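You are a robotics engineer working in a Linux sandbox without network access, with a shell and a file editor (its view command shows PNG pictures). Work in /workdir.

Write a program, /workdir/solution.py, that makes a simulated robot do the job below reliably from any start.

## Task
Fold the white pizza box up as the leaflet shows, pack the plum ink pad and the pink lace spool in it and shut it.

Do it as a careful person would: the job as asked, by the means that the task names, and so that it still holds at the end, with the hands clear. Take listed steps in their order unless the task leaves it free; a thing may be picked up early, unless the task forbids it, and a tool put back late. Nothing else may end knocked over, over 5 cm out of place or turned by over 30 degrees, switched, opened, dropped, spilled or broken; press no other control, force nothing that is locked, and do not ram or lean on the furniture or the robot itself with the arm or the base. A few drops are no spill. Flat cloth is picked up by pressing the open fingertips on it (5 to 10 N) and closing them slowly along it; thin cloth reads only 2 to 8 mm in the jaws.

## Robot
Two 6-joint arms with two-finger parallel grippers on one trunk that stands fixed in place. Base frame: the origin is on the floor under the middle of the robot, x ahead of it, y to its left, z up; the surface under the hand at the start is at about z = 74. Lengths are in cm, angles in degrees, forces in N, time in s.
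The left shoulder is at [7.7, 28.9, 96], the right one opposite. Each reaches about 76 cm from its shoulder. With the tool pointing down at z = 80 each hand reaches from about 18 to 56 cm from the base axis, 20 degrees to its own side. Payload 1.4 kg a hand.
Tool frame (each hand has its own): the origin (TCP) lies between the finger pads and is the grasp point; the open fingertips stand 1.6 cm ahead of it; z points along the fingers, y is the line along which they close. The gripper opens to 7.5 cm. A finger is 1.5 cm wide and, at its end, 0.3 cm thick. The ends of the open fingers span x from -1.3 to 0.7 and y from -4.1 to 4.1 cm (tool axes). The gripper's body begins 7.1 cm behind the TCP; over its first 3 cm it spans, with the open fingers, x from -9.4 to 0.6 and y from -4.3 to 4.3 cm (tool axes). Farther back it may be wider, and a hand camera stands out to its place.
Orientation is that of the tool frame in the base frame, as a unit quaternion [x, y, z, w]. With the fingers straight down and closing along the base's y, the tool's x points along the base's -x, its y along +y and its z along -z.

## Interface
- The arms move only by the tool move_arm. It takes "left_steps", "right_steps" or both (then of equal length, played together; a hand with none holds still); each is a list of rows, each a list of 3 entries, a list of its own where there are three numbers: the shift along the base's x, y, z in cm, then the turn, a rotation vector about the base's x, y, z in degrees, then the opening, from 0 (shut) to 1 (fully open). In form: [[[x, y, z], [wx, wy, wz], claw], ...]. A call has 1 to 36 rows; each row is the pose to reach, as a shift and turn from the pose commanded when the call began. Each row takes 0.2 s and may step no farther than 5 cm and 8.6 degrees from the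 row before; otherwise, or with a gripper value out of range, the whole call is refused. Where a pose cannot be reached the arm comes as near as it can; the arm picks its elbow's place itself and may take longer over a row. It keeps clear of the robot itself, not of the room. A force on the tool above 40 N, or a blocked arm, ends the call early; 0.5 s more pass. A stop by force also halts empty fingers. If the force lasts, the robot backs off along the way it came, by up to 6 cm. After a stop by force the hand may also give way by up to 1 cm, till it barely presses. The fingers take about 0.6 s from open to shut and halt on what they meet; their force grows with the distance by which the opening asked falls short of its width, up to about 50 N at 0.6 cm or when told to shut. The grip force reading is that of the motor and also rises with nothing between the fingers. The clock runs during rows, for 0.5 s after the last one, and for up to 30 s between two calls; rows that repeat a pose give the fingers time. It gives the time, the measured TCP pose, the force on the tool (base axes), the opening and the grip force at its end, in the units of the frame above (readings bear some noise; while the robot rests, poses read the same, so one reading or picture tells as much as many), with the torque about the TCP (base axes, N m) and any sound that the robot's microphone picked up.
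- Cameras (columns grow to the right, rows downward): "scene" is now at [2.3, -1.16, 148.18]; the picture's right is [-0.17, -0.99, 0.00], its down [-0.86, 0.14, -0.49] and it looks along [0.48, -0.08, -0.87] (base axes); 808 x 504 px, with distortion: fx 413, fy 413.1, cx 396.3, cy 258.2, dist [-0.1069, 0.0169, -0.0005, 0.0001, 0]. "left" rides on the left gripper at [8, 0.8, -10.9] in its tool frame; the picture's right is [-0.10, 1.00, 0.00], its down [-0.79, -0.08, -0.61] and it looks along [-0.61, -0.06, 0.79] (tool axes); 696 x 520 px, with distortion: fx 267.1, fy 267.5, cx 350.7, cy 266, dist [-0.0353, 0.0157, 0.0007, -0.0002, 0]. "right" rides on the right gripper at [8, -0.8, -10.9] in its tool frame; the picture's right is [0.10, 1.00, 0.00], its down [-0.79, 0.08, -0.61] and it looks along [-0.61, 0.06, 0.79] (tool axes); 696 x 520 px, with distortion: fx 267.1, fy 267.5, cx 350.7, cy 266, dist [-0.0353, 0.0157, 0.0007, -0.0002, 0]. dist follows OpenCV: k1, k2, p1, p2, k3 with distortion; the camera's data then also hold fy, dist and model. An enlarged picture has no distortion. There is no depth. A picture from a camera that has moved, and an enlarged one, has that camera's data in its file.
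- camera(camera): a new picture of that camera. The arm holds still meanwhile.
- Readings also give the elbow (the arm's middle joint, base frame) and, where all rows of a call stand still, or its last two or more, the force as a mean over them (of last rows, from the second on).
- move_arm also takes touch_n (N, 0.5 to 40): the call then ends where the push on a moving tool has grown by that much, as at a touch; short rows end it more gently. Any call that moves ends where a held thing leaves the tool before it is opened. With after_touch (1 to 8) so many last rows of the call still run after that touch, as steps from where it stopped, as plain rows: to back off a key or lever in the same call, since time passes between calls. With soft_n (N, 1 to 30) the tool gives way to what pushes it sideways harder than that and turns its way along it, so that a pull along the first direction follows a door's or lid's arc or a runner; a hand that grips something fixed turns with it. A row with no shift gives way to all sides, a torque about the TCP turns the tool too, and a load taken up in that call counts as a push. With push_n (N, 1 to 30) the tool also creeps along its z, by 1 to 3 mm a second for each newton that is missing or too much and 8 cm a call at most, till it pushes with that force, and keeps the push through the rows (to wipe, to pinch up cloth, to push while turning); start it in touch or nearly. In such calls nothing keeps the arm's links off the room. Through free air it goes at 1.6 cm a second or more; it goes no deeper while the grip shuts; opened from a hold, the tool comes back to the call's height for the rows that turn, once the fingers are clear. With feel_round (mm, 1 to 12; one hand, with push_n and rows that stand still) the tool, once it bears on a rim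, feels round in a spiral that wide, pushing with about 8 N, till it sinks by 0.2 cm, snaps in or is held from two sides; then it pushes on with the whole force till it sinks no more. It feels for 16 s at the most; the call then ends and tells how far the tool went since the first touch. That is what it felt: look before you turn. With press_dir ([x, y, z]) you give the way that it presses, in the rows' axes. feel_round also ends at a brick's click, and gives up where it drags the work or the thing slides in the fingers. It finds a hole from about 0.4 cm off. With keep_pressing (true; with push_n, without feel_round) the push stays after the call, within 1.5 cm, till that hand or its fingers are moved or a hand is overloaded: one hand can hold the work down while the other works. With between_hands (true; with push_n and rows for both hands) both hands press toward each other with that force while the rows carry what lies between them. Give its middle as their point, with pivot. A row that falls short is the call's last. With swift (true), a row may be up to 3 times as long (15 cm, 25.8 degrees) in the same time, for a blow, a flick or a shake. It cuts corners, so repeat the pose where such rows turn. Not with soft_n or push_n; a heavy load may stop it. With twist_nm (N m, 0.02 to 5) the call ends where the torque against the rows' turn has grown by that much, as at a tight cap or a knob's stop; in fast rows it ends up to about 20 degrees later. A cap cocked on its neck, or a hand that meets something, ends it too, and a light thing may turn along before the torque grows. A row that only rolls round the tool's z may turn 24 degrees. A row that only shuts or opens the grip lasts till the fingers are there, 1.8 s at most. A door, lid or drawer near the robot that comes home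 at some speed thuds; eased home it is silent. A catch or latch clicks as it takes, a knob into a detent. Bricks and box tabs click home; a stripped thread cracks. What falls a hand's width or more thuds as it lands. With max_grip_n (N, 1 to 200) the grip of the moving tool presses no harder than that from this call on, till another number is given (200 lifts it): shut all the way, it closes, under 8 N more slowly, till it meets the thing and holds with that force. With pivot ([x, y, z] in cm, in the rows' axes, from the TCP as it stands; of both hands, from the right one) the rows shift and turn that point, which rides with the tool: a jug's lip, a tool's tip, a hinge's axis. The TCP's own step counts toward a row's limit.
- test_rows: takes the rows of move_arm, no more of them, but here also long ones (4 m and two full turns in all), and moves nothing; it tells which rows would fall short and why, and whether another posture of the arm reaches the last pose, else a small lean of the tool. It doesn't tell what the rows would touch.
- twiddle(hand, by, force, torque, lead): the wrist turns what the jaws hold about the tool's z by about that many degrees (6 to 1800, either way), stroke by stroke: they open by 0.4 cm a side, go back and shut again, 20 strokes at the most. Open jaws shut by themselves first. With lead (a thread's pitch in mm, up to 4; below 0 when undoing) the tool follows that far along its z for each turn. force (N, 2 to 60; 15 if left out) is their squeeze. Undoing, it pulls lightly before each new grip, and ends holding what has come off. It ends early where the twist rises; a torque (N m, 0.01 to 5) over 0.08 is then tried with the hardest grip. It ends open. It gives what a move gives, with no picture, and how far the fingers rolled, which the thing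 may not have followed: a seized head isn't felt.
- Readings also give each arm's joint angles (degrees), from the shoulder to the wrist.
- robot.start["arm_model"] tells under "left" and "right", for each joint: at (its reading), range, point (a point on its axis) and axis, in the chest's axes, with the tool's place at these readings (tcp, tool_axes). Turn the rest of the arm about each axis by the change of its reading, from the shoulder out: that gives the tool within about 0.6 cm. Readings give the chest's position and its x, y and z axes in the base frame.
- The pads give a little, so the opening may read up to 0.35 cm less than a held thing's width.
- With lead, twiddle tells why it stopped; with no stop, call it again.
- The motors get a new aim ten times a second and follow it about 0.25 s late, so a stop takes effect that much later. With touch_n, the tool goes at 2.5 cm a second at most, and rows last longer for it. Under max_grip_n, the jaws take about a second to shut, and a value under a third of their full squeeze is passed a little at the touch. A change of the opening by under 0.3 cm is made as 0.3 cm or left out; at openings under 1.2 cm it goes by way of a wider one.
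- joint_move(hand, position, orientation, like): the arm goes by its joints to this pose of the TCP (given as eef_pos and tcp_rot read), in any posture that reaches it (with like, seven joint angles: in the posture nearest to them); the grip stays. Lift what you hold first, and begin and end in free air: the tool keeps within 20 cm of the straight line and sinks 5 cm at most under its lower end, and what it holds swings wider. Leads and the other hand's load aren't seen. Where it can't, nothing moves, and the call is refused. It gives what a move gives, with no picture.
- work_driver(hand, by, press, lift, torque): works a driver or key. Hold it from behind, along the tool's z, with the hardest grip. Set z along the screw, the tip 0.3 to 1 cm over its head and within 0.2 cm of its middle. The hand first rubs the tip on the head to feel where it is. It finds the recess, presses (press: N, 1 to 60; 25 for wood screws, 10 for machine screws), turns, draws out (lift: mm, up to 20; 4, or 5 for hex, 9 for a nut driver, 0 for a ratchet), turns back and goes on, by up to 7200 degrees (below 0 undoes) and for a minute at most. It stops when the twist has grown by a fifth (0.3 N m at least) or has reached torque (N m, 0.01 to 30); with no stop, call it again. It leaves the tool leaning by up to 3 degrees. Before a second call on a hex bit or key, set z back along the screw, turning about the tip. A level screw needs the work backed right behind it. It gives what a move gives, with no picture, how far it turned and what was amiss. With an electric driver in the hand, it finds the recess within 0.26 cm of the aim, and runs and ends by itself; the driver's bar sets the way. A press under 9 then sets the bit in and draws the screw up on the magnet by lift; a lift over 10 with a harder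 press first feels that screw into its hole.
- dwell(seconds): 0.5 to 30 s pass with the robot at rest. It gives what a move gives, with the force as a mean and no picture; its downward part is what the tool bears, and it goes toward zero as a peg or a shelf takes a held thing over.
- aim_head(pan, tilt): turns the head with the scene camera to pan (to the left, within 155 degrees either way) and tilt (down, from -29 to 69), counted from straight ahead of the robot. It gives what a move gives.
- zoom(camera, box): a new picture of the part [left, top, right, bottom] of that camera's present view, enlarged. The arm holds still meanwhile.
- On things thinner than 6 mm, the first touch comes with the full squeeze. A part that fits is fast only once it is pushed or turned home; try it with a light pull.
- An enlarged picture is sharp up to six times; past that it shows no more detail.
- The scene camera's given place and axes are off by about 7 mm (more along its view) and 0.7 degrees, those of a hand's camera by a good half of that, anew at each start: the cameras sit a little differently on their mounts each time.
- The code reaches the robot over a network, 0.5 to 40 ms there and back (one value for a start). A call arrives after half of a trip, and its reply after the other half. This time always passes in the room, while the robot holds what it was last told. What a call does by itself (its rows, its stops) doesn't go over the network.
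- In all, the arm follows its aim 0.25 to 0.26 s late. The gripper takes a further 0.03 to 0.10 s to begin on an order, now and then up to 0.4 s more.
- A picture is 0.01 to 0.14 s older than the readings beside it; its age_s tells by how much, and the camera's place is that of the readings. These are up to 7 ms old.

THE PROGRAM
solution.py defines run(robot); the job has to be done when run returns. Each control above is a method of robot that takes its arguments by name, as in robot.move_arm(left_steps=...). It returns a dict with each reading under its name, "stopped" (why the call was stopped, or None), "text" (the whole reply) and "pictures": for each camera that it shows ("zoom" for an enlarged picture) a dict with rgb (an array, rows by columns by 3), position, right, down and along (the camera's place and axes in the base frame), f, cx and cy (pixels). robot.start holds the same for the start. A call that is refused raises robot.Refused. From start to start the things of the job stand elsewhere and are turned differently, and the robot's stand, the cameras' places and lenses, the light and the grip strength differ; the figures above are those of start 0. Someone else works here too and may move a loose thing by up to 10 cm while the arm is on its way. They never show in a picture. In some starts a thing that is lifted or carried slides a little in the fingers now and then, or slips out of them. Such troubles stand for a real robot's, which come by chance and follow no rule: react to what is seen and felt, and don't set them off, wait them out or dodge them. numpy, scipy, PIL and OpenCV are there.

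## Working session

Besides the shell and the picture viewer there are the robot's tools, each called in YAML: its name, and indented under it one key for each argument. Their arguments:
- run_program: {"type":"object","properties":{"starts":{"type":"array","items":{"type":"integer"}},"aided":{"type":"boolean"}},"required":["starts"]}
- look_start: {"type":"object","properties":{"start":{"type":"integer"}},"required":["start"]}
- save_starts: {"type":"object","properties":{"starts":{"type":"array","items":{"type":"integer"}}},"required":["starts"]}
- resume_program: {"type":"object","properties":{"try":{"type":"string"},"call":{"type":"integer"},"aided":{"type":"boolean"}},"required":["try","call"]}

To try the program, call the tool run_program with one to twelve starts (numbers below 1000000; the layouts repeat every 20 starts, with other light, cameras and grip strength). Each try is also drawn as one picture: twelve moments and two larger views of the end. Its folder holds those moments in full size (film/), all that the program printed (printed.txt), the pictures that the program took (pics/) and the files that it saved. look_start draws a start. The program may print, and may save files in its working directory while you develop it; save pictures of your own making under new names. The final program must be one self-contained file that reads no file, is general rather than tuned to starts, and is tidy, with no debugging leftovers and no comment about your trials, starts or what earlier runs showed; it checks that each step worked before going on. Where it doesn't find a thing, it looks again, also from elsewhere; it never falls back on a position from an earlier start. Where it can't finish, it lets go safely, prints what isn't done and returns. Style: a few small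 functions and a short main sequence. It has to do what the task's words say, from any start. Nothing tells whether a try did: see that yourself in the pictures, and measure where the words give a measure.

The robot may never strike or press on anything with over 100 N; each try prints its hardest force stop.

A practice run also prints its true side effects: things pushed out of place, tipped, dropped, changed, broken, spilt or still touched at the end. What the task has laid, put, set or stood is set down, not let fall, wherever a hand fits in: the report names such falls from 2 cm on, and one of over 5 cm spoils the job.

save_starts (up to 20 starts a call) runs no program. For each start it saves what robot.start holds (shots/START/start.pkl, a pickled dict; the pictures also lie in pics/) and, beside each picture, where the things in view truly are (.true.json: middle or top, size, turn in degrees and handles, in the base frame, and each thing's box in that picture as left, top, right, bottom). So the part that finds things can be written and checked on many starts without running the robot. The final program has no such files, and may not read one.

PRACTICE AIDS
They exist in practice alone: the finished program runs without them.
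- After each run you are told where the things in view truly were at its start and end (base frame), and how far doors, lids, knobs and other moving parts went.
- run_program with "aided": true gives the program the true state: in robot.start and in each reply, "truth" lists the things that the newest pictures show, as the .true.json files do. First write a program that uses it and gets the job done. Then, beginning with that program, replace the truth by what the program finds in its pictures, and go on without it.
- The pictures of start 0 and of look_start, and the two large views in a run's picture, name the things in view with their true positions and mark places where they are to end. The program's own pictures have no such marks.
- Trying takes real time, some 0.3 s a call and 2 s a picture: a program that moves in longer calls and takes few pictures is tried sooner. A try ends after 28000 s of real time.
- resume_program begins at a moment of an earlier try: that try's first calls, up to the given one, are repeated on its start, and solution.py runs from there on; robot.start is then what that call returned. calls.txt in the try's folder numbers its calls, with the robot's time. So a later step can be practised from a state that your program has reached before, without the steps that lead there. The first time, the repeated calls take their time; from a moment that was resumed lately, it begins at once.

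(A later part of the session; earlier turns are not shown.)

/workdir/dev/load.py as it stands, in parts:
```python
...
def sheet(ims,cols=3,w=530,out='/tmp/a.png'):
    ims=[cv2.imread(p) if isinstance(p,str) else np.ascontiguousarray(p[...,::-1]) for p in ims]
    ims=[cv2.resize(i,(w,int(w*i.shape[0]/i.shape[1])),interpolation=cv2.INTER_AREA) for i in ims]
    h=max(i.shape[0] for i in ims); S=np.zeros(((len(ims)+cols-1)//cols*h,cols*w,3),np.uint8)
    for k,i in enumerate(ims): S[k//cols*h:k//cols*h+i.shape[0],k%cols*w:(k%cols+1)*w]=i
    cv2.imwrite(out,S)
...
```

View /workdir/runs/122_start243/film.png

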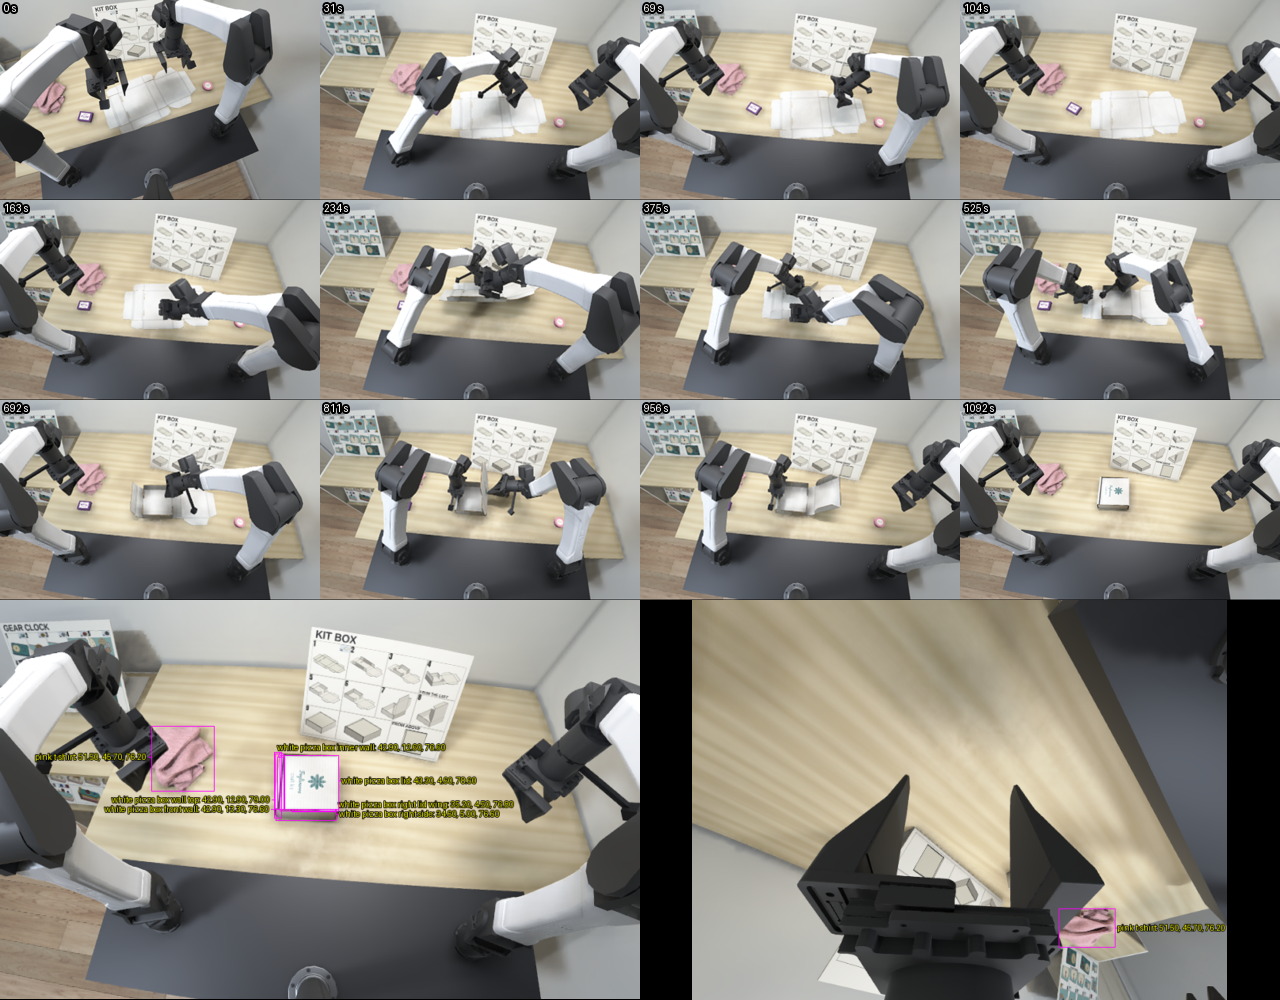

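```bash
cd /workdir; for d in runs/122_*; do echo $d; cat $d/printed.txt | head; ls $d/pics | grep png | tail -8 | tr '\n' ' '; echo; done; cat dev/packedcheck.py | head -30
```

```text
runs/122_start243
438_zoom.png 441_right.png 450_zoom.png 451_zoom.png 452_zoom.png 453_zoom.png 455_zoom.png 471_zoom.png 
runs/122_start247
456_zoom.png 457_zoom.png 458_zoom.png 460_zoom.png 464_zoom.png 467_zoom.png 469_zoom.png 485_zoom.png 
runs/122_start249
463_right.png 473_zoom.png 474_zoom.png 475_zoom.png 476_zoom.png 477_zoom.png 479_zoom.png 495_zoom.png 
runs/122_start251
505_right.png 514_zoom.png 515_zoom.png 516_zoom.png 517_zoom.png 518_zoom.png 520_zoom.png 536_zoom.png 
runs/122_start253
471_right.png 481_zoom.png 482_zoom.png 483_zoom.png 484_zoom.png 485_zoom.png 487_zoom.png 503_zoom.png 
runs/122_start254
522_right.png 531_zoom.png 532_zoom.png 533_zoom.png 534_zoom.png 535_zoom.png 537_zoom.png 553_zoom.png 
exec(open('/workdir/dev/load.py').read())
for d in sorted(sum((glob.glob(f'/workdir/runs/{p}*') for p in sys.argv[1:]),[])):
    run=d.split('/')[-1]; log,looks=log_of(run)
    zs=sorted(glob.glob(d+'/pics/*zoom.png'),key=lambda s:int(s.split('/')[-1].split('_')[0])); allz=[x[0] for x in log if x[1]=='zoom']
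    out=[]
    for n,c,w,a,r in log:
        if c=='zoom' and 'locate<stow' in w or c=='zoom' and w.startswith('picture<views<locate<st'):
            l=[l for l in looks if l[0]<=n][-1]; cam=Camera(pic(zs[len(zs)-len(allz)+allz.index(n)])).at(l[1],l[2]); box=box_at(*l[4][0])
            t=r.get('truth') or []; t=t['things'] if isinstance(t,dict) else t; T={x['name']:x for x in t}
            for item in (PAD,SPOOL):
                p=find_item(cam,item)
                if item.name in T and 'white pizza box' in T:
                    tb=box_at(*true_box(r)); tp=(np.array(T[item.name]['centre'])-tb[0])@tb[1]
                    if abs(tp[:2]).max()<8:
                        if p is None: out.append(f'{n}{item.name[:4]} none'); continue
                        q=(top_of(item,p)-box[0])@box[1]
                        out.append(f'{n}{item.name[:4]} true {tp[0]:.1f},{tp[1]:.1f} seen {q[:,0].mean():.1f},{q[:,1].mean():.1f} max {abs(q[:,0]).max():.1f},{q[:,1].max():.1f}')
    print(run,' | '.join(out))
```

```bash
cd /workdir && cat > dev/sheet.py <<'EOF'
import sys,glob,cv2,numpy as np
rows=[]
for d in sorted(sum((glob.glob(f'/workdir/runs/{p}*') for p in sys.argv[1:]),[])):
    zs=sorted(glob.glob(d+'/pics/*zoom.png'),key=lambda s:int(s.split('/')[-1].split('_')[0]))
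    ims=[cv2.resize(cv2.imread(z),(400,250),interpolation=cv2.INTER_AREA) for z in (zs[-2],zs[-1])]
    cv2.putText(ims[0],d.split('/')[-1],(5,20),0,0.6,(0,0,255),2); rows.append(np.hstack(ims))
if len(rows)%2: rows.append(rows[0]*0)
cv2.imwrite('/workdir/dev/sheet.png',np.vstack([np.hstack(rows[i:i+2]) for i in range(0,len(rows),2)]))
EOF
python3 dev/sheet.py 122
```

```text
(no output)
```

View /workdir/dev/sheet.png

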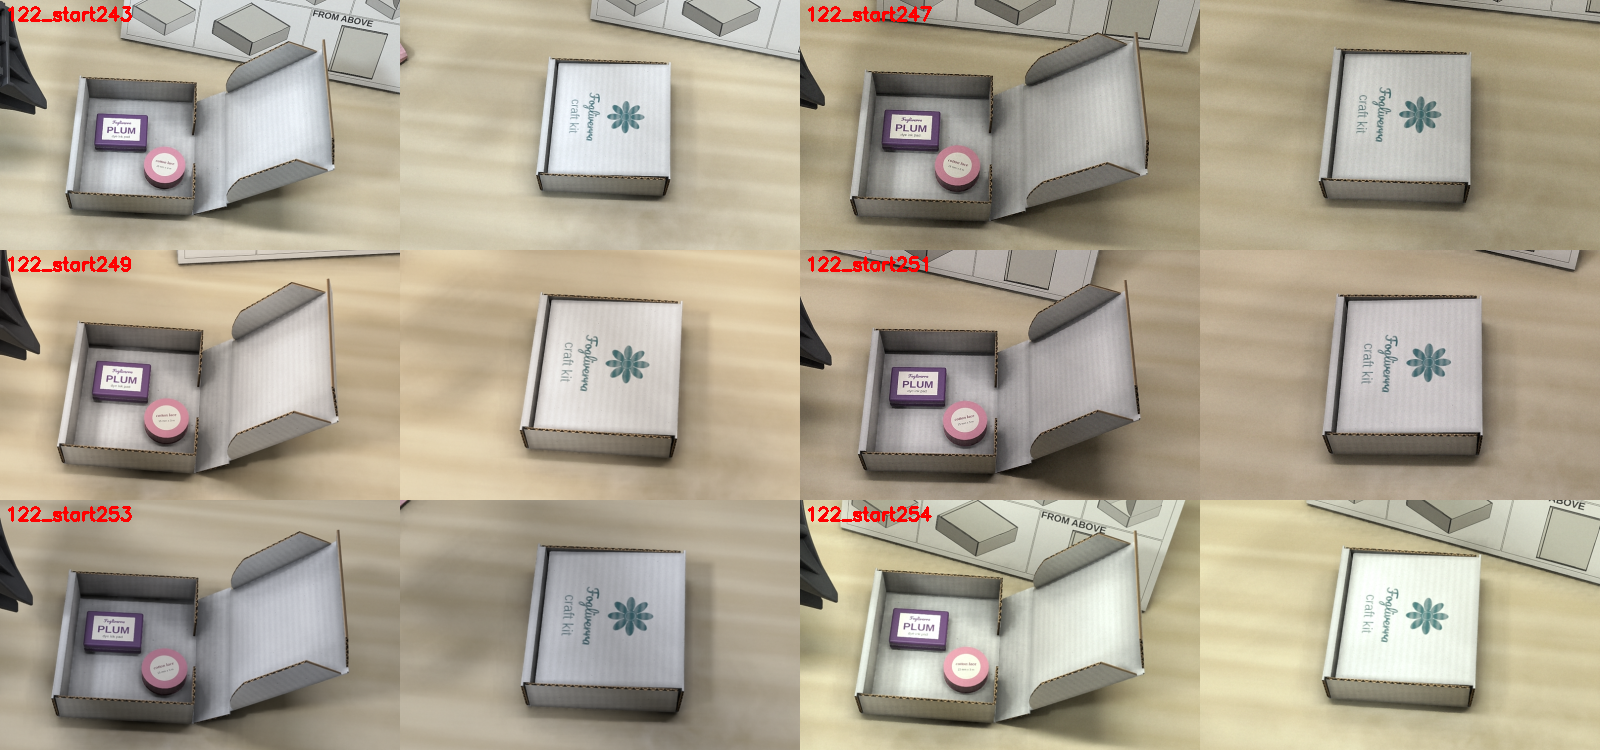

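run_program:
  starts: [240,241,242,244,245,246,248,250,252,255,256,257]

```text
start 240: the program ran to its end; ended at 1116 s after 427 calls; force stops 0; side effects: none; picture: runs/123_start240/film.png
truly, at the start (base frame, cm): white pizza box middle [41.7, 3.4, 74.1], turned -176.0 degrees; plum ink pad middle [51.4, 29.0, 74.8], turned -57.0 degrees; white pizza box inside top [41.7, 3.2, 74.3], turned -176.0 degrees; pink lace spool middle [51.1, -40.3, 74.9], turned -86.0 degrees; white pizza box lid flap middle [43.9, -26.0, 74.1], turned to 0.0 degrees (shut 90.0, open 0.0); white pizza box inner wall middle [40.5, 19.1, 74.1], turned to 0.0 degrees (shut 90.0, open 0.0); white pizza box wall top middle [40.7, 16.4, 74.1], turned to -0.0 degrees (shut 90.0, open 0.0); white pizza box right front ear middle [29.9, 13.0, 74.1], turned to -0.0 degrees (shut 90.0, open 0.0); white pizza box right lid wing middle [33.2, -17.7, 74.1], turned to 0.0 degrees (shut 90.0, open 0.0); white pizza box front wall middle [40.9, 13.7, 74.1], turned to -0.0 degrees (shut 90.0, open 0.0); white pizza box lid middle [43.2, -16.7, 74.1], turned to 0.0 degrees (shut 90.0, open 0.0); pink t-shirt middle [66.5, 50.7, 76.2], its own corners (two of the hem, then the upper outer ends) [[68.8, 45.6, 74.3], [65.9, 51.1, 74.2], [72.7, 53.9, 74.1], [55.0, 46.3, 74.1]], the middle of its top edge [63.0, 55.2, 74.2], 22% lying open
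truly, at the end (base frame, cm): white pizza box middle [44.7, 6.1, 74.1], turned -180.0 degrees; plum ink pad middle [47.3, 8.4, 75.1], turned 91.0 degrees; white pizza box wall top middle [44.7, 13.7, 79.0], turned to 89.4 degrees (shut 90.0, open 0.0); white pizza box front wall middle [44.7, 14.0, 76.6], turned to 89.4 degrees (shut 90.0, open 0.0); white pizza box inner wall middle [44.7, 13.3, 76.6], turned to 89.9 degrees (shut 90.0, open 0.0); white pizza box lid flap middle [44.7, 12.8, 76.3], turned to 84.5 degrees (shut 90.0, open 0.0); white pizza box right side middle [36.1, 6.0, 76.6], turned to 91.1 degrees (shut 90.0, open 0.0); white pizza box right lid wing middle [36.6, 5.6, 76.8], turned to 92.2 degrees (shut 90.0, open 0.0); pink t-shirt middle [66.5, 50.7, 76.2], its own corners (two of the hem, then the upper outer ends) [[68.8, 45.6, 74.3], [65.9, 51.1, 74.2], [72.7, 53.9, 74.1], [55.0, 46.3, 74.1]], the middle of its top edge [63.0, 55.2, 74.2], 22% lying open; white pizza box lid middle [44.7, 5.4, 78.6], turned to 95.0 degrees (shut 90.0, open 0.0)
truly, parts that move: white pizza box lid flap turns from 90 (shut) to 0 (open) degrees: 0 at the start, -8.6 to 107.6 on the way, 84.5 at the end; white pizza box inner wall turns from 90 (shut) to 0 (open) degrees: 0 at the start, 0 to 94.8 on the way, 89.9 at the end; white pizza box wall top turns from 90 (shut) to 0 (open) degrees: -0 at the start, -0.1 to 97.2 on the way, 89.4 at the end; white pizza box right front ear turns from 90 (shut) to 0 (open) degrees: -0 at the start, -56.7 to 152 on the way, 89.6 at the end; white pizza box right lid wing turns from 90 (shut) to 0 (open) degrees: 0 at the start, 0 to 155.2 on the way, 92.2 at the end; white pizza box front wall turns from 90 (shut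) to 0 (open) degrees: -0 at the start, -1.3 to 91.4 on the way, 89.4 at the end; white pizza box lid turns from 90 (shut) to 0 (open) degrees: 0 at the start, -0.4 to 95 on the way, 95 at the end; white pizza box right back ear turns from 90 (shut) to 0 (open) degrees: 0 at the start, -56.6 to 152.3 on the way, 90.1 at the end

start 241: the program ran to its end; ended at 1432 s after 553 calls; force stops 0; side effects: none; picture: runs/123_start241/film.png
truly, at the start (base frame, cm): white pizza box middle [31.8, -0.9, 74.1], turned -158.0 degrees; plum ink pad middle [32.3, 28.0, 74.8], turned -97.0 degrees; white pizza box inside top [31.9, -1.1, 74.3], turned -158.0 degrees; pink lace spool middle [35.2, -39.3, 74.9], turned -55.0 degrees; white pizza box front wall middle [28.0, 8.6, 74.1], turned to -0.0 degrees (shut 90.0, open 0.0); white pizza box wall top middle [27.0, 11.2, 74.1], turned to -0.0 degrees (shut 90.0, open 0.0); white pizza box inner wall middle [25.9, 13.7, 74.1], turned to 0.0 degrees (shut 90.0, open 0.0); white pizza box left front ear middle [38.2, 12.9, 74.1], turned to -0.0 degrees (shut 90.0, open 0.0); white pizza box left side middle [42.1, 3.2, 74.1], turned to 0.0 degrees (shut 90.0, open 0.0); white pizza box right back ear middle [25.4, -14.6, 74.1], turned to 0.0 degrees (shut 90.0, open 0.0); white pizza box right lid wing middle [30.1, -23.7, 74.1], turned to 0.0 degrees (shut 90.0, open 0.0); white pizza box right front ear middle [17.6, 4.7, 74.1], turned to -0.0 degrees (shut 90.0, open 0.0); white pizza box back wall middle [35.7, -10.5, 74.1], turned to -0.0 degrees (shut 90.0, open 0.0); white pizza box lid middle [39.3, -19.6, 74.1], turned to 0.0 degrees (shut 90.0, open 0.0); white pizza box right side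 middle [21.5, -5.1, 74.1], turned to 0.0 degrees (shut 90.0, open 0.0); white pizza box lid flap middle [42.8, -28.3, 74.1], turned to 0.0 degrees (shut 90.0, open 0.0)
truly, at the end (base frame, cm): white pizza box middle [38.3, 4.1, 74.1], turned -175.0 degrees; plum ink pad middle [40.7, 6.7, 75.1], turned -84.0 degrees; white pizza box inside top [38.3, 3.9, 74.3], turned -175.0 degrees; pink t-shirt middle [51.5, 45.7, 76.2], its own corners (two of the hem, then the upper outer ends) [[53.8, 40.6, 74.3], [50.9, 46.1, 74.2], [57.7, 48.9, 74.1], [40.0, 41.3, 74.1]], the middle of its top edge [48.0, 50.2, 74.2], 22% lying open; white pizza box wall top middle [37.6, 11.7, 79.0], turned to 87.5 degrees (shut 90.0, open 0.0); white pizza box front wall middle [37.6, 12.0, 76.6], turned to 89.4 degrees (shut 90.0, open 0.0); white pizza box inner wall middle [37.7, 11.3, 76.6], turned to 91.7 degrees (shut 90.0, open 0.0); white pizza box lid flap middle [37.7, 10.8, 76.3], turned to 84.6 degrees (shut 90.0, open 0.0); white pizza box back wall middle [39.0, -3.9, 76.6], turned to 87.6 degrees (shut 90.0, open 0.0); white pizza box lid middle [38.4, 3.4, 78.6], turned to 95.0 degrees (shut 90.0, open 0.0); white pizza box right side middle [29.8, 3.3, 76.6], turned to 91.5 degrees (shut 90.0, open 0.0); white pizza box right lid wing middle [30.3, 2.9, 76.8], turned to 92.7 degrees (shut 90.0, open 0.0)
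truly, parts that move: white pizza box front wall turns from 90 (shut) to 0 (open) degrees: -0 at the start, -0.1 to 91.4 on the way, 89.4 at the end; white pizza box wall top turns from 90 (shut) to 0 (open) degrees: -0 at the start, -0.1 to 97.4 on the way, 87.5 at the end; white pizza box inner wall turns from 90 (shut) to 0 (open) degrees: 0 at the start, 0 to 104.3 on the way, 91.7 at the end; white pizza box left front ear turns from 90 (shut) to 0 (open) degrees: -0 at the start, -74.7 to 152.4 on the way, 89.6 at the end; white pizza box left side turns from 90 (shut) to 0 (open) degrees: 0 at the start, 0 to 159.6 on the way, 91.5 at the end; white pizza box right back ear turns from 90 (shut) to 0 (open) degrees: 0 at the start, -75.3 to 151.6 on the way, 89.5 at the end; white pizza box right lid wing turns from 90 (shut) to 0 (open) degrees: 0 at the start, 0 to 155.6 on the way, 92.7 at the end; white pizza box right front ear turns from 90 (shut) to 0 (open) degrees: -0 at the start, -75.3 to 152.9 on the way, 89.6 at the end
Broke off an attempt to stand the near side up: out of reach, approached as far as the arm can: row 25 (row 25: the arm would meet the robot's body; short by 0.5 cm and 0.0 degrees)

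start 242: the program ran to its end; ended at 1221 s after 463 calls; force stops 1, the hardest at 40 N; side effects: none; picture: runs/123_start242/film.png
truly, at the start (base frame, cm): white pizza box middle [30.9, -10.5, 74.1], turned 155.0 degrees; plum ink pad middle [36.0, 17.7, 74.8], turned -82.0 degrees; white pizza box inside top [30.8, -10.7, 74.3], turned 155.0 degrees; pink lace spool middle [31.5, -50.4, 74.9], turned -100.0 degrees; white pizza box right front ear middle [25.3, 3.6, 74.1], turned to -0.0 degrees (shut 90.0, open 0.0); white pizza box left lid wing middle [31.4, -33.3, 74.1], turned to 0.0 degrees (shut 90.0, open 0.0); white pizza box left back ear middle [36.5, -24.5, 74.1], turned to 0.0 degrees (shut 90.0, open 0.0); white pizza box front wall middle [35.2, -1.2, 74.1], turned to -0.0 degrees (shut 90.0, open 0.0); white pizza box right side middle [20.8, -5.9, 74.1], turned to 0.0 degrees (shut 90.0, open 0.0); white pizza box wall top middle [36.4, 1.3, 74.1], turned to -0.0 degrees (shut 90.0, open 0.0); white pizza box inner wall middle [37.5, 3.8, 74.1], turned to 0.0 degrees (shut 90.0, open 0.0); white pizza box lid middle [22.4, -28.8, 74.1], turned to -0.0 degrees (shut 90.0, open 0.0); white pizza box back wall middle [26.5, -19.9, 74.1], turned to -0.0 degrees (shut 90.0, open 0.0); white pizza box left side middle [40.9, -15.2, 74.1], turned to 0.0 degrees (shut 90.0, open 0.0); white pizza box lid flap middle [18.4, -37.3, 74.1], turned to 0.0 degrees (shut 90.0, open 0.0); white pizza box right back ear middle [16.5, -15.2, 74.1], turned to 0.0 degrees (shut 90.0, open 0.0)
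truly, at the end (base frame, cm): white pizza box middle [42.5, 7.9, 74.1], turned -178.0 degrees; plum ink pad middle [44.9, 10.3, 75.1], turned -87.0 degrees; pink t-shirt middle [51.5, 40.7, 76.2], its own corners (two of the hem, then the upper outer ends) [[53.8, 35.6, 74.3], [50.9, 41.1, 74.2], [57.7, 43.9, 74.1], [40.0, 36.3, 74.1]], the middle of its top edge [48.0, 45.2, 74.2], 22% lying open; white pizza box wall top middle [42.2, 15.5, 79.0], turned to 88.2 degrees (shut 90.0, open 0.0); white pizza box front wall middle [42.2, 15.9, 76.6], turned to 89.4 degrees (shut 90.0, open 0.0); white pizza box inner wall middle [42.2, 15.2, 76.6], turned to 90.9 degrees (shut 90.0, open 0.0); white pizza box lid flap middle [42.3, 14.7, 76.5], turned to 85.3 degrees (shut 90.0, open 0.0); kit box leaflet middle [63.7, -23.6, 87.3], turned -78.0 degrees; white pizza box right side middle [34.0, 7.6, 76.6], turned to 91.3 degrees (shut 90.0, open 0.0); white pizza box right lid wing middle [34.4, 7.2, 76.9], turned to 92.4 degrees (shut 90.0, open 0.0); white pizza box lid middle [42.6, 7.2, 78.7], turned to 94.4 degrees (shut 90.0, open 0.0)
truly, parts that move: white pizza box right front ear turns from 90 (shut) to 0 (open) degrees: -0 at the start, -68.6 to 152.8 on the way, 89.6 at the end; white pizza box left lid wing turns from 90 (shut) to 0 (open) degrees: 0 at the start, 0 to 153.8 on the way, 91.7 at the end; white pizza box left back ear turns from 90 (shut) to 0 (open) degrees: 0 at the start, -70.3 to 152.3 on the way, 90.1 at the end; white pizza box front wall turns from 90 (shut) to 0 (open) degrees: -0 at the start, -2.2 to 91.5 on the way, 89.4 at the end; white pizza box right side turns from 90 (shut) to 0 (open) degrees: 0 at the start, 0 to 157.8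 on the way, 91.3 at the end; white pizza box wall top turns from 90 (shut) to 0 (open) degrees: -0 at the start, -0 to 90 on the way, 88.2 at the end; white pizza box inner wall turns from 90 (shut) to 0 (open) degrees: 0 at the start, 0 to 110 on the way, 90.9 at the end; white pizza box lid turns from 90 (shut) to 0 (open) degrees: -0 at the start, -0.5 to 94.4 on the way, 94.4 at the end

start 244: the program ran to its end; ended at 1208 s after 469 calls; force stops 0; side effects: none; picture: runs/123_start244/film.png
truly, at the start (base frame, cm): white pizza box middle [42.4, -6.3, 74.1], turned -180.0 degrees; plum ink pad middle [50.5, 22.3, 74.8], turned -97.0 degrees; white pizza box inside top [42.4, -6.5, 74.3], turned -180.0 degrees; pink lace spool middle [53.0, -41.4, 74.9], turned -101.0 degrees; white pizza box right front ear middle [31.3, 4.1, 74.1], turned to -0.0 degrees (shut 90.0, open 0.0); white pizza box inner wall middle [42.4, 9.4, 74.1], turned to 0.0 degrees (shut 90.0, open 0.0); white pizza box wall top middle [42.4, 6.7, 74.1], turned to -0.0 degrees (shut 90.0, open 0.0); white pizza box front wall middle [42.4, 4.0, 74.1], turned to -0.0 degrees (shut 90.0, open 0.0); white pizza box right side middle [31.4, -6.3, 74.1], turned to 0.0 degrees (shut 90.0, open 0.0); white pizza box right back ear middle [31.4, -16.6, 74.1], turned to 0.0 degrees (shut 90.0, open 0.0); white pizza box right lid wing middle [32.4, -26.8, 74.1], turned to 0.0 degrees (shut 90.0, open 0.0); white pizza box left front ear middle [53.5, 4.2, 74.1], turned to -0.0 degrees (shut 90.0, open 0.0); white pizza box back wall middle [42.4, -16.7, 74.1], turned to -0.0 degrees (shut 90.0, open 0.0); white pizza box lid middle [42.5, -26.5, 74.1], turned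 to 0.0 degrees (shut 90.0, open 0.0); white pizza box left side middle [53.5, -6.3, 74.1], turned to 0.0 degrees (shut 90.0, open 0.0); white pizza box lid flap middle [42.5, -35.8, 74.1], turned to 0.0 degrees (shut 90.0, open 0.0)
truly, at the end (base frame, cm): white pizza box middle [44.9, 5.3, 74.1], turned -176.0 degrees; plum ink pad middle [47.4, 7.5, 75.1], turned -86.0 degrees; white pizza box wall top middle [44.3, 12.9, 79.0], turned to 88.5 degrees (shut 90.0, open 0.0); white pizza box front wall middle [44.3, 13.2, 76.6], turned to 89.4 degrees (shut 90.0, open 0.0); white pizza box inner wall middle [44.4, 12.5, 76.6], turned to 91.0 degrees (shut 90.0, open 0.0); white pizza box lid flap middle [44.4, 12.0, 76.3], turned to 84.3 degrees (shut 90.0, open 0.0); pink t-shirt middle [66.5, 45.7, 76.2], its own corners (two of the hem, then the upper outer ends) [[68.8, 40.6, 74.3], [65.9, 46.1, 74.2], [72.7, 48.9, 74.1], [55.0, 41.3, 74.1]], the middle of its top edge [63.0, 50.2, 74.2], 22% lying open; white pizza box right side middle [36.3, 4.6, 76.6], turned to 91.3 degrees (shut 90.0, open 0.0); white pizza box right lid wing middle [36.8, 4.2, 76.8], turned to 91.7 degrees (shut 90.0, open 0.0); white pizza box lid middle [44.9, 4.6, 78.6], turned to 95.0 degrees (shut 90.0, open 0.0)
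truly, parts that move: white pizza box right front ear turns from 90 (shut) to 0 (open) degrees: -0 at the start, -60.5 to 152.6 on the way, 89.6 at the end; white pizza box inner wall turns from 90 (shut) to 0 (open) degrees: 0 at the start, 0 to 109 on the way, 91 at the end; white pizza box wall top turns from 90 (shut) to 0 (open) degrees: -0 at the start, -0.1 to 90 on the way, 88.5 at the end; white pizza box front wall turns from 90 (shut) to 0 (open) degrees: -0 at the start, -2 to 91.5 on the way, 89.4 at the end; white pizza box right side turns from 90 (shut) to 0 (open) degrees: 0 at the start, 0 to 155.2 on the way, 91.3 at the end; white pizza box right back ear turns from 90 (shut) to 0 (open) degrees: 0 at the start, -60.5 to 152.3 on the way, 90.1 at the end; white pizza box right lid wing turns from 90 (shut) to 0 (open) degrees: 0 at the start, 0 to 155.3 on the way, 91.7 at the end; white pizza box left front ear turns from 90 (shut) to 0 (open) degrees: -0 at the start, -64.5 to 152.6 on the way, 89.6 at the end

start 245: the program ran to its end; ended at 1126 s after 427 calls; force stops 0; side effects: none; picture: runs/123_start245/film.png
truly, at the start (base frame, cm): white pizza box middle [45.8, 4.9, 74.1], turned -164.0 degrees; plum ink pad middle [49.7, 37.6, 74.8], turned -108.0 degrees; white pizza box inside top [45.8, 4.7, 74.3], turned -164.0 degrees; pink lace spool middle [46.2, -35.1, 74.9], turned -99.0 degrees; white pizza box right back ear middle [37.9, -8.0, 74.1], turned to 0.0 degrees (shut 90.0, open 0.0); white pizza box right front ear middle [32.3, 12.0, 74.1], turned to -0.0 degrees (shut 90.0, open 0.0); white pizza box right lid wing middle [41.6, -17.5, 74.1], turned to 0.0 degrees (shut 90.0, open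 0.0); white pizza box right side middle [35.1, 1.9, 74.1], turned to 0.0 degrees (shut 90.0, open 0.0); white pizza box wall top middle [42.3, 17.5, 74.1], turned to -0.0 degrees (shut 90.0, open 0.0); white pizza box front wall middle [43.0, 14.8, 74.1], turned to -0.0 degrees (shut 90.0, open 0.0); white pizza box inner wall middle [41.6, 20.1, 74.1], turned to 0.0 degrees (shut 90.0, open 0.0); white pizza box back wall middle [48.6, -5.1, 74.1], turned to -0.0 degrees (shut 90.0, open 0.0); white pizza box lid middle [51.2, -14.5, 74.1], turned to 0.0 degrees (shut 90.0, open 0.0); white pizza box left front ear middle [53.6, 17.9, 74.1], turned to -0.0 degrees (shut 90.0, open 0.0); white pizza box lid flap middle [53.7, -23.5, 74.1], turned to 0.0 degrees (shut 90.0, open 0.0); white pizza box left side middle [56.5, 7.8, 74.1], turned to 0.0 degrees (shut 90.0, open 0.0)
truly, at the end (base frame, cm): white pizza box middle [44.5, 6.8, 74.1], turned -174.0 degrees; plum ink pad middle [47.0, 9.3, 75.1], turned 96.0 degrees; white pizza box wall top middle [43.7, 14.4, 79.0], turned to 89.1 degrees (shut 90.0, open 0.0); white pizza box front wall middle [43.7, 14.7, 76.6], turned to 89.4 degrees (shut 90.0, open 0.0); white pizza box inner wall middle [43.7, 14.0, 76.6], turned to 90.3 degrees (shut 90.0, open 0.0); white pizza box lid flap middle [43.8, 13.5, 76.3], turned to 84.4 degrees (shut 90.0, open 0.0); white pizza box right side middle [35.9, 5.9, 76.6], turned to 91.3 degrees (shut 90.0, open 0.0); white pizza box right lid wing middle [36.4, 5.5, 76.8], turned to 91.6 degrees (shut 90.0, open 0.0); white pizza box lid middle [44.5, 6.1, 78.6], turned to 95.0 degrees (shut 90.0, open 0.0); pink t-shirt middle [66.5, 55.7, 76.2], its own corners (two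 of the hem, then the upper outer ends) [[68.8, 50.6, 74.3], [65.9, 56.1, 74.2], [72.7, 58.9, 74.1], [55.0, 51.3, 74.1]], the middle of its top edge [63.0, 60.2, 74.2], 22% lying open
truly, parts that move: white pizza box right back ear turns from 90 (shut) to 0 (open) degrees: 0 at the start, -68.7 to 152.2 on the way, 90.1 at the end; white pizza box right front ear turns from 90 (shut) to 0 (open) degrees: -0 at the start, -68.7 to 152.4 on the way, 89.6 at the end; white pizza box right lid wing turns from 90 (shut) to 0 (open) degrees: 0 at the start, 0 to 154.9 on the way, 91.6 at the end; white pizza box right side turns from 90 (shut) to 0 (open) degrees: 0 at the start, 0 to 158 on the way, 91.3 at the end; white pizza box wall top turns from 90 (shut) to 0 (open) degrees: -0 at the start, -0.1 to 97.5 on the way, 89.1 at the end; white pizza box front wall turns from 90 (shut) to 0 (open) degrees: -0 at the start, -0.3 to 91.5 on the way, 89.4 at the end; white pizza box inner wall turns from 90 (shut) to 0 (open) degrees: 0 at the start, 0 to 108.7 on the way, 90.3 at the end; white pizza box back wall turns from 90 (shut) to 0 (open) degrees: -0 at the start, -1.4 to 90.6 on the way, 87.5 at the end

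start 246: the program ran to its end; ended at 1159 s after 460 calls; force stops 14, the hardest at 50 N; side effects: none; picture: runs/123_start246/film.png
truly, at the start (base frame, cm): white pizza box middle [51.1, 12.4, 74.1], turned -169.0 degrees; plum ink pad middle [57.1, 42.5, 74.8], turned -116.0 degrees; white pizza box inside top [51.2, 12.2, 74.3], turned -169.0 degrees; pink lace spool middle [50.6, -30.6, 74.9], turned -113.0 degrees; white pizza box right front ear middle [38.3, 20.5, 74.1], turned to -0.0 degrees (shut 90.0, open 0.0); white pizza box right side middle [40.3, 10.2, 74.1], turned to 0.0 degrees (shut 90.0, open 0.0); white pizza box front wall middle [49.1, 22.5, 74.1], turned to -0.0 degrees (shut 90.0, open 0.0); white pizza box wall top middle [48.6, 25.2, 74.1], turned to -0.0 degrees (shut 90.0, open 0.0); white pizza box inner wall middle [48.1, 27.8, 74.1], turned to 0.0 degrees (shut 90.0, open 0.0); white pizza box right back ear middle [42.3, 0.1, 74.1], turned to 0.0 degrees (shut 90.0, open 0.0); white pizza box back wall middle [53.2, 2.2, 74.1], turned to -0.0 degrees (shut 90.0, open 0.0); white pizza box left front ear middle [59.9, 24.8, 74.1], turned to -0.0 degrees (shut 90.0, open 0.0); white pizza box left side middle [62.0, 14.5, 74.1], turned to 0.0 degrees (shut 90.0, open 0.0); white pizza box right lid wing middle [45.3, -9.6, 74.1], turned to 0.0 degrees (shut 90.0, open 0.0); white pizza box left back ear middle [64.0, 4.5, 74.1], turned to 0.0 degrees (shut 90.0, open 0.0); white pizza box lid middle [55.1, -7.4, 74.1], turned to 0.0 degrees (shut 90.0, open 0.0)
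truly, at the end (base frame, cm): white pizza box middle [46.6, 4.2, 74.1], turned -164.0 degrees; plum ink pad middle [59.7, 33.8, 74.8], turned -105.0 degrees; white pizza box inside top [46.7, 4.1, 74.3], turned -164.0 degrees; pink lace spool middle [50.6, -30.6, 74.9], turned -113.0 degrees; white pizza box right lid wing middle [43.1, -12.9, 84.2], turned to 92.8 degrees (shut 90.0, open 0.0); white pizza box lid flap middle [52.5, -16.2, 89.9], turned to 59.9 degrees (shut 90.0, open 0.0); white pizza box wall top middle [44.5, 11.5, 79.0], turned to 89.2 degrees (shut 90.0, open 0.0); white pizza box right front ear middle [39.1, 10.0, 76.5], turned to 89.6 degrees (shut 90.0, open 0.0); white pizza box front wall middle [44.4, 11.9, 76.6], turned to 89.4 degrees (shut 90.0, open 0.0); white pizza box inner wall middle [44.6, 11.2, 76.6], turned to 90.0 degrees (shut 90.0, open 0.0); white pizza box lid middle [51.2, -11.8, 82.7], turned to 4.3 degrees (shut 90.0, open 0.0); white pizza box right back ear middle [43.0, -4.7, 76.5], turned to 89.2 degrees (shut 90.0, open 0.0)
truly, parts that move: white pizza box right front ear turns from 90 (shut) to 0 (open) degrees: -0 at the start, -54.2 to 152.5 on the way, 89.6 at the end; white pizza box right side turns from 90 (shut) to 0 (open) degrees: 0 at the start, 0 to 153.3 on the way, 90.9 at the end; white pizza box front wall turns from 90 (shut) to 0 (open) degrees: -0 at the start, -3.3 to 91.4 on the way, 89.4 at the end; white pizza box wall top turns from 90 (shut) to 0 (open) degrees: -0 at the start, -0.1 to 97.1 on the way, 89.2 at the end; white pizza box inner wall turns from 90 (shut) to 0 (open) degrees: 0 at the start, 0 to 103.1 on the way, 90 at the end; white pizza box right back ear turns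 from 90 (shut) to 0 (open) degrees: 0 at the start, -54.2 to 151.6 on the way, 89.2 at the end; white pizza box back wall turns from 90 (shut) to 0 (open) degrees: -0 at the start, -1.4 to 90.6 on the way, 41.8 at the end; white pizza box left front ear turns from 90 (shut) to 0 (open) degrees: -0 at the start, -71.6 to 152.1 on the way, 89.6 at the end
Broke off an attempt to pack the plum ink pad: stopped in row 17 (left hand): the force on the tool passed its limit at 50 N (the readings are from after the stop); the commanded pose is now the measured one
Broke off an attempt to pack the plum ink pad: stopped in row 20 (left hand): the force on the tool passed its limit at 43 N (the readings are from after the stop); the commanded pose is now the measured one
Broke off an attempt to pack the plum ink pad: stopped in row 19 (left hand): the force on the tool passed its limit at 40 N (the readings are from after the stop); the commanded pose is now the measured one
Broke off an attempt to pack the plum ink pad: stopped in row 20 (left hand): the force on the tool passed its limit at 40 N (the readings are from after the stop); the commanded pose is now the measured one
Broke off an attempt to pack the plum ink pad: stopped in row 2 (left hand): the force on the tool passed its limit at 40 N (the readings are from after the stop); the commanded pose is now the measured one
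Not done: pack the plum ink pad, and what comes after it.

start 248: the program ran to its end; ended at 1289 s after 515 calls; force stops 0; side effects: none; picture: runs/123_start248/film.png
truly, at the start (base frame, cm): white pizza box middle [46.8, 3.1, 74.1], turned 160.0 degrees; plum ink pad middle [40.2, 26.7, 74.8], turned -59.0 degrees; white pizza box inside top [46.7, 3.0, 74.3], turned 160.0 degrees; pink lace spool middle [42.3, -35.1, 74.9], turned -94.0 degrees; white pizza box right lid wing middle [30.4, -12.6, 74.1], turned to 0.0 degrees (shut 90.0, open 0.0); white pizza box right side middle [36.4, 6.9, 74.1], turned to 0.0 degrees (shut 90.0, open 0.0); white pizza box right back ear middle [32.9, -2.7, 74.1], turned to 0.0 degrees (shut 90.0, open 0.0); white pizza box lid middle [39.9, -15.8, 74.1], turned to 0.0 degrees (shut 90.0, open 0.0); white pizza box right front ear middle [40.0, 16.8, 74.1], turned to -0.0 degrees (shut 90.0, open 0.0); white pizza box back wall middle [43.2, -6.6, 74.1], turned to -0.0 degrees (shut 90.0, open 0.0); white pizza box lid flap middle [36.7, -24.6, 74.1], turned to 0.0 degrees (shut 90.0, open 0.0); white pizza box front wall middle [50.3, 12.8, 74.1], turned to -0.0 degrees (shut 90.0, open 0.0); white pizza box left lid wing middle [49.2, -19.5, 74.1], turned to 0.0 degrees (shut 90.0, open 0.0); white pizza box wall top middle [51.2, 15.4, 74.1], turned to -0.0 degrees (shut 90.0, open 0.0); white pizza box inner wall middle [52.2, 18.0, 74.1], turned to 0.0 degrees (shut 90.0, open 0.0); white pizza box left back ear middle [53.6, -10.3, 74.1], turned to 0.0 degrees (shut 90.0, open 0.0)
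truly, at the end (base frame, cm): white pizza box middle [42.3, 6.9, 74.1], turned -178.0 degrees; plum ink pad middle [44.9, 9.2, 75.1], turned 93.0 degrees; white pizza box wall top middle [42.0, 14.5, 79.0], turned to 89.9 degrees (shut 90.0, open 0.0); white pizza box front wall middle [42.0, 14.8, 76.6], turned to 89.4 degrees (shut 90.0, open 0.0); white pizza box inner wall middle [42.0, 14.1, 76.6], turned to 89.7 degrees (shut 90.0, open 0.0); white pizza box lid flap middle [42.0, 13.7, 76.3], turned to 84.2 degrees (shut 90.0, open 0.0); pink t-shirt middle [61.5, 50.7, 76.2], its own corners (two of the hem, then the upper outer ends) [[63.8, 45.7, 74.3], [60.9, 51.1, 74.2], [67.7, 54.0, 74.1], [50.0, 46.3, 74.1]], the middle of its top edge [58.0, 55.3, 74.2], 22% lying open; white pizza box right side middle [33.7, 6.6, 76.6], turned to 91.4 degrees (shut 90.0, open 0.0); white pizza box right lid wing middle [34.2, 6.1, 76.8], turned to 92.1 degrees (shut 90.0, open 0.0); white pizza box lid middle [42.4, 6.2, 78.6], turned to 95.0 degrees (shut 90.0, open 0.0)
truly, parts that move: white pizza box right lid wing turns from 90 (shut) to 0 (open) degrees: 0 at the start, 0 to 154.8 on the way, 92.1 at the end; white pizza box right side turns from 90 (shut) to 0 (open) degrees: 0 at the start, 0 to 154.7 on the way, 91.4 at the end; white pizza box right back ear turns from 90 (shut) to 0 (open) degrees: 0 at the start, -59 to 151.6 on the way, 90 at the end; white pizza box lid turns from 90 (shut) to 0 (open) degrees: 0 at the start, -0.4 to 95 on the way, 95 at the end; white pizza box right front ear turns from 90 (shut) to 0 (open) degrees: -0 at the start, -59 to 152.8 on the way, 89.6 at the end; white pizza box back wall turns from 90 (shut) to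 0 (open) degrees: -0 at the start, -1.3 to 90.6 on the way, 87.5 at the end; white pizza box lid flap turns from 90 (shut) to 0 (open) degrees: 0 at the start, -7.9 to 102.7 on the way, 84.2 at the end; white pizza box front wall turns from 90 (shut) to 0 (open) degrees: -0 at the start, -0.4 to 91.4 on the way, 89.4 at the end

start 250: the program ran to its end; ended at 1304 s after 513 calls; force stops 0; side effects: none; picture: runs/123_start250/film.png
truly, at the start (base frame, cm): white pizza box middle [28.1, 0.2, 74.1], turned -177.0 degrees; plum ink pad middle [35.9, 26.4, 74.8], turned -66.0 degrees; white pizza box inside top [28.1, 0.0, 74.3], turned -177.0 degrees; pink lace spool middle [32.1, -37.6, 74.9], turned -82.0 degrees; white pizza box back wall middle [28.7, -10.2, 74.1], turned to -0.0 degrees (shut 90.0, open 0.0); white pizza box front wall middle [27.6, 10.5, 74.1], turned to -0.0 degrees (shut 90.0, open 0.0); white pizza box wall top middle [27.4, 13.2, 74.1], turned to -0.0 degrees (shut 90.0, open 0.0); white pizza box inner wall middle [27.3, 15.9, 74.1], turned to 0.0 degrees (shut 90.0, open 0.0); white pizza box left front ear middle [38.6, 11.2, 74.1], turned to -0.0 degrees (shut 90.0, open 0.0); white pizza box lid middle [29.2, -19.9, 74.1], turned to 0.0 degrees (shut 90.0, open 0.0); white pizza box left back ear middle [39.7, -9.5, 74.1], turned to 0.0 degrees (shut 90.0, open 0.0); white pizza box left lid wing middle [39.2, -19.7, 74.1], turned to 0.0 degrees (shut 90.0, open 0.0); white pizza box right back ear middle [17.6, -10.7, 74.1], turned to 0.0 degrees (shut 90.0, open 0.0); white pizza box left side middle [39.2, 0.7, 74.1], turned to 0.0 degrees (shut 90.0, open 0.0); white pizza box right lid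 wing middle [19.2, -20.8, 74.1], turned to 0.0 degrees (shut 90.0, open 0.0); white pizza box right front ear middle [16.5, 10.1, 74.1], turned to -0.0 degrees (shut 90.0, open 0.0)
truly, at the end (base frame, cm): white pizza box middle [38.5, 4.6, 74.1], turned -175.0 degrees; plum ink pad middle [40.8, 6.9, 75.1], turned -84.0 degrees; white pizza box inside top [38.5, 4.4, 74.3], turned -175.0 degrees; pink t-shirt middle [51.5, 50.7, 76.2], its own corners (two of the hem, then the upper outer ends) [[53.8, 45.6, 74.3], [50.9, 51.1, 74.2], [57.7, 53.9, 74.1], [40.0, 46.3, 74.1]], the middle of its top edge [48.0, 55.2, 74.2], 22% lying open; white pizza box wall top middle [37.8, 12.1, 79.0], turned to 89.0 degrees (shut 90.0, open 0.0); white pizza box front wall middle [37.7, 12.5, 76.6], turned to 89.4 degrees (shut 90.0, open 0.0); white pizza box inner wall middle [37.8, 11.8, 76.6], turned to 90.2 degrees (shut 90.0, open 0.0); white pizza box lid flap middle [37.9, 11.3, 76.3], turned to 84.6 degrees (shut 90.0, open 0.0); white pizza box lid middle [38.5, 3.9, 78.6], turned to 95.0 degrees (shut 90.0, open 0.0); white pizza box right side middle [29.9, 3.8, 76.6], turned to 91.3 degrees (shut 90.0, open 0.0); white pizza box right lid wing middle [30.4, 3.3, 76.8], turned to 92.1 degrees (shut 90.0, open 0.0); white pizza box back wall middle [39.2, -3.4, 76.6], turned to 87.6 degrees (shut 90.0, open 0.0); white pizza box left side middle [47.0, 5.4, 76.6], turned to 91.3 degrees (shut 90.0, open 0.0); white pizza box left lid wing middle [46.6, 4.8, 76.8], turned to 91.8 degrees (shut 90.0, open 0.0)
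truly, parts that move: white pizza box back wall turns from 90 (shut) to 0 (open) degrees: -0 at the start, -1.9 to 90.6 on the way, 87.6 at the end; white pizza box front wall turns from 90 (shut) to 0 (open) degrees: -0 at the start, -0.1 to 91.5 on the way, 89.4 at the end; white pizza box wall top turns from 90 (shut) to 0 (open) degrees: -0 at the start, -0.1 to 98.6 on the way, 89 at the end; white pizza box inner wall turns from 90 (shut) to 0 (open) degrees: 0 at the start, 0 to 98 on the way, 90.2 at the end; white pizza box left front ear turns from 90 (shut) to 0 (open) degrees: -0 at the start, -71.3 to 152.4 on the way, 89.6 at the end; white pizza box lid turns from 90 (shut) to 0 (open) degrees: 0 at the start, -1.3 to 95 on the way, 95 at the end; white pizza box left back ear turns from 90 (shut) to 0 (open) degrees: 0 at the start, -71.3 to 152.4 on the way, 90 at the end; white pizza box left lid wing turns from 90 (shut) to 0 (open) degrees: 0 at the start, 0 to 154 on the way, 91.8 at the end

start 252: the program ran to its end; ended at 1140 s after 441 calls; force stops 0; side effects: none; picture: runs/123_start252/film.png
truly, at the start (base frame, cm): white pizza box middle [43.2, 2.0, 74.1], turned -172.0 degrees; plum ink pad middle [53.0, 27.7, 74.8], turned -77.0 degrees; white pizza box inside top [43.2, 1.9, 74.3], turned -172.0 degrees; pink lace spool middle [51.9, -35.7, 74.9], turned -102.0 degrees; white pizza box right back ear middle [33.7, -9.7, 74.1], turned to 0.0 degrees (shut 90.0, open 0.0); white pizza box right front ear middle [30.8, 10.9, 74.1], turned to -0.0 degrees (shut 90.0, open 0.0); white pizza box right lid wing middle [36.1, -19.6, 74.1], turned to 0.0 degrees (shut 90.0, open 0.0); white pizza box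 right side middle [32.2, 0.5, 74.1], turned to 0.0 degrees (shut 90.0, open 0.0); white pizza box back wall middle [44.7, -8.2, 74.1], turned to -0.0 degrees (shut 90.0, open 0.0); white pizza box lid middle [46.0, -17.9, 74.1], turned to 0.0 degrees (shut 90.0, open 0.0); white pizza box front wall middle [41.7, 12.3, 74.1], turned to -0.0 degrees (shut 90.0, open 0.0); white pizza box wall top middle [41.4, 15.0, 74.1], turned to -0.0 degrees (shut 90.0, open 0.0); white pizza box inner wall middle [41.0, 17.6, 74.1], turned to 0.0 degrees (shut 90.0, open 0.0); white pizza box lid flap middle [47.4, -27.1, 74.1], turned to 0.0 degrees (shut 90.0, open 0.0); white pizza box left back ear middle [55.6, -6.6, 74.1], turned to 0.0 degrees (shut 90.0, open 0.0); white pizza box left lid wing middle [56.0, -16.8, 74.1], turned to 0.0 degrees (shut 90.0, open 0.0)
truly, at the end (base frame, cm): white pizza box middle [44.4, 6.4, 74.1], turned -177.0 degrees; plum ink pad middle [47.1, 8.8, 75.1], turned -87.0 degrees; white pizza box wall top middle [44.0, 14.0, 78.9], turned to 90.8 degrees (shut 90.0, open 0.0); white pizza box front wall middle [44.0, 14.3, 76.6], turned to 89.5 degrees (shut 90.0, open 0.0); white pizza box inner wall middle [44.0, 13.7, 76.6], turned to 89.7 degrees (shut 90.0, open 0.0); white pizza box lid flap middle [44.0, 13.2, 76.3], turned to 83.1 degrees (shut 90.0, open 0.0); pink t-shirt middle [66.5, 50.7, 76.2], its own corners (two of the hem, then the upper outer ends) [[68.8, 45.6, 74.3], [65.9, 51.1, 74.2], [72.7, 53.9, 74.1], [55.0, 46.3, 74.1]], the middle of its top edge [63.0, 55.2, 74.2], 22% lying open; white pizza box right side middle [35.8, 5.9, 76.6], turned to 91.4 degrees (shut 90.0, open 0.0); white pizza box right lid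 wing middle [36.3, 5.5, 76.8], turned to 92.3 degrees (shut 90.0, open 0.0); white pizza box lid middle [44.4, 5.7, 78.6], turned to 95.0 degrees (shut 90.0, open 0.0)
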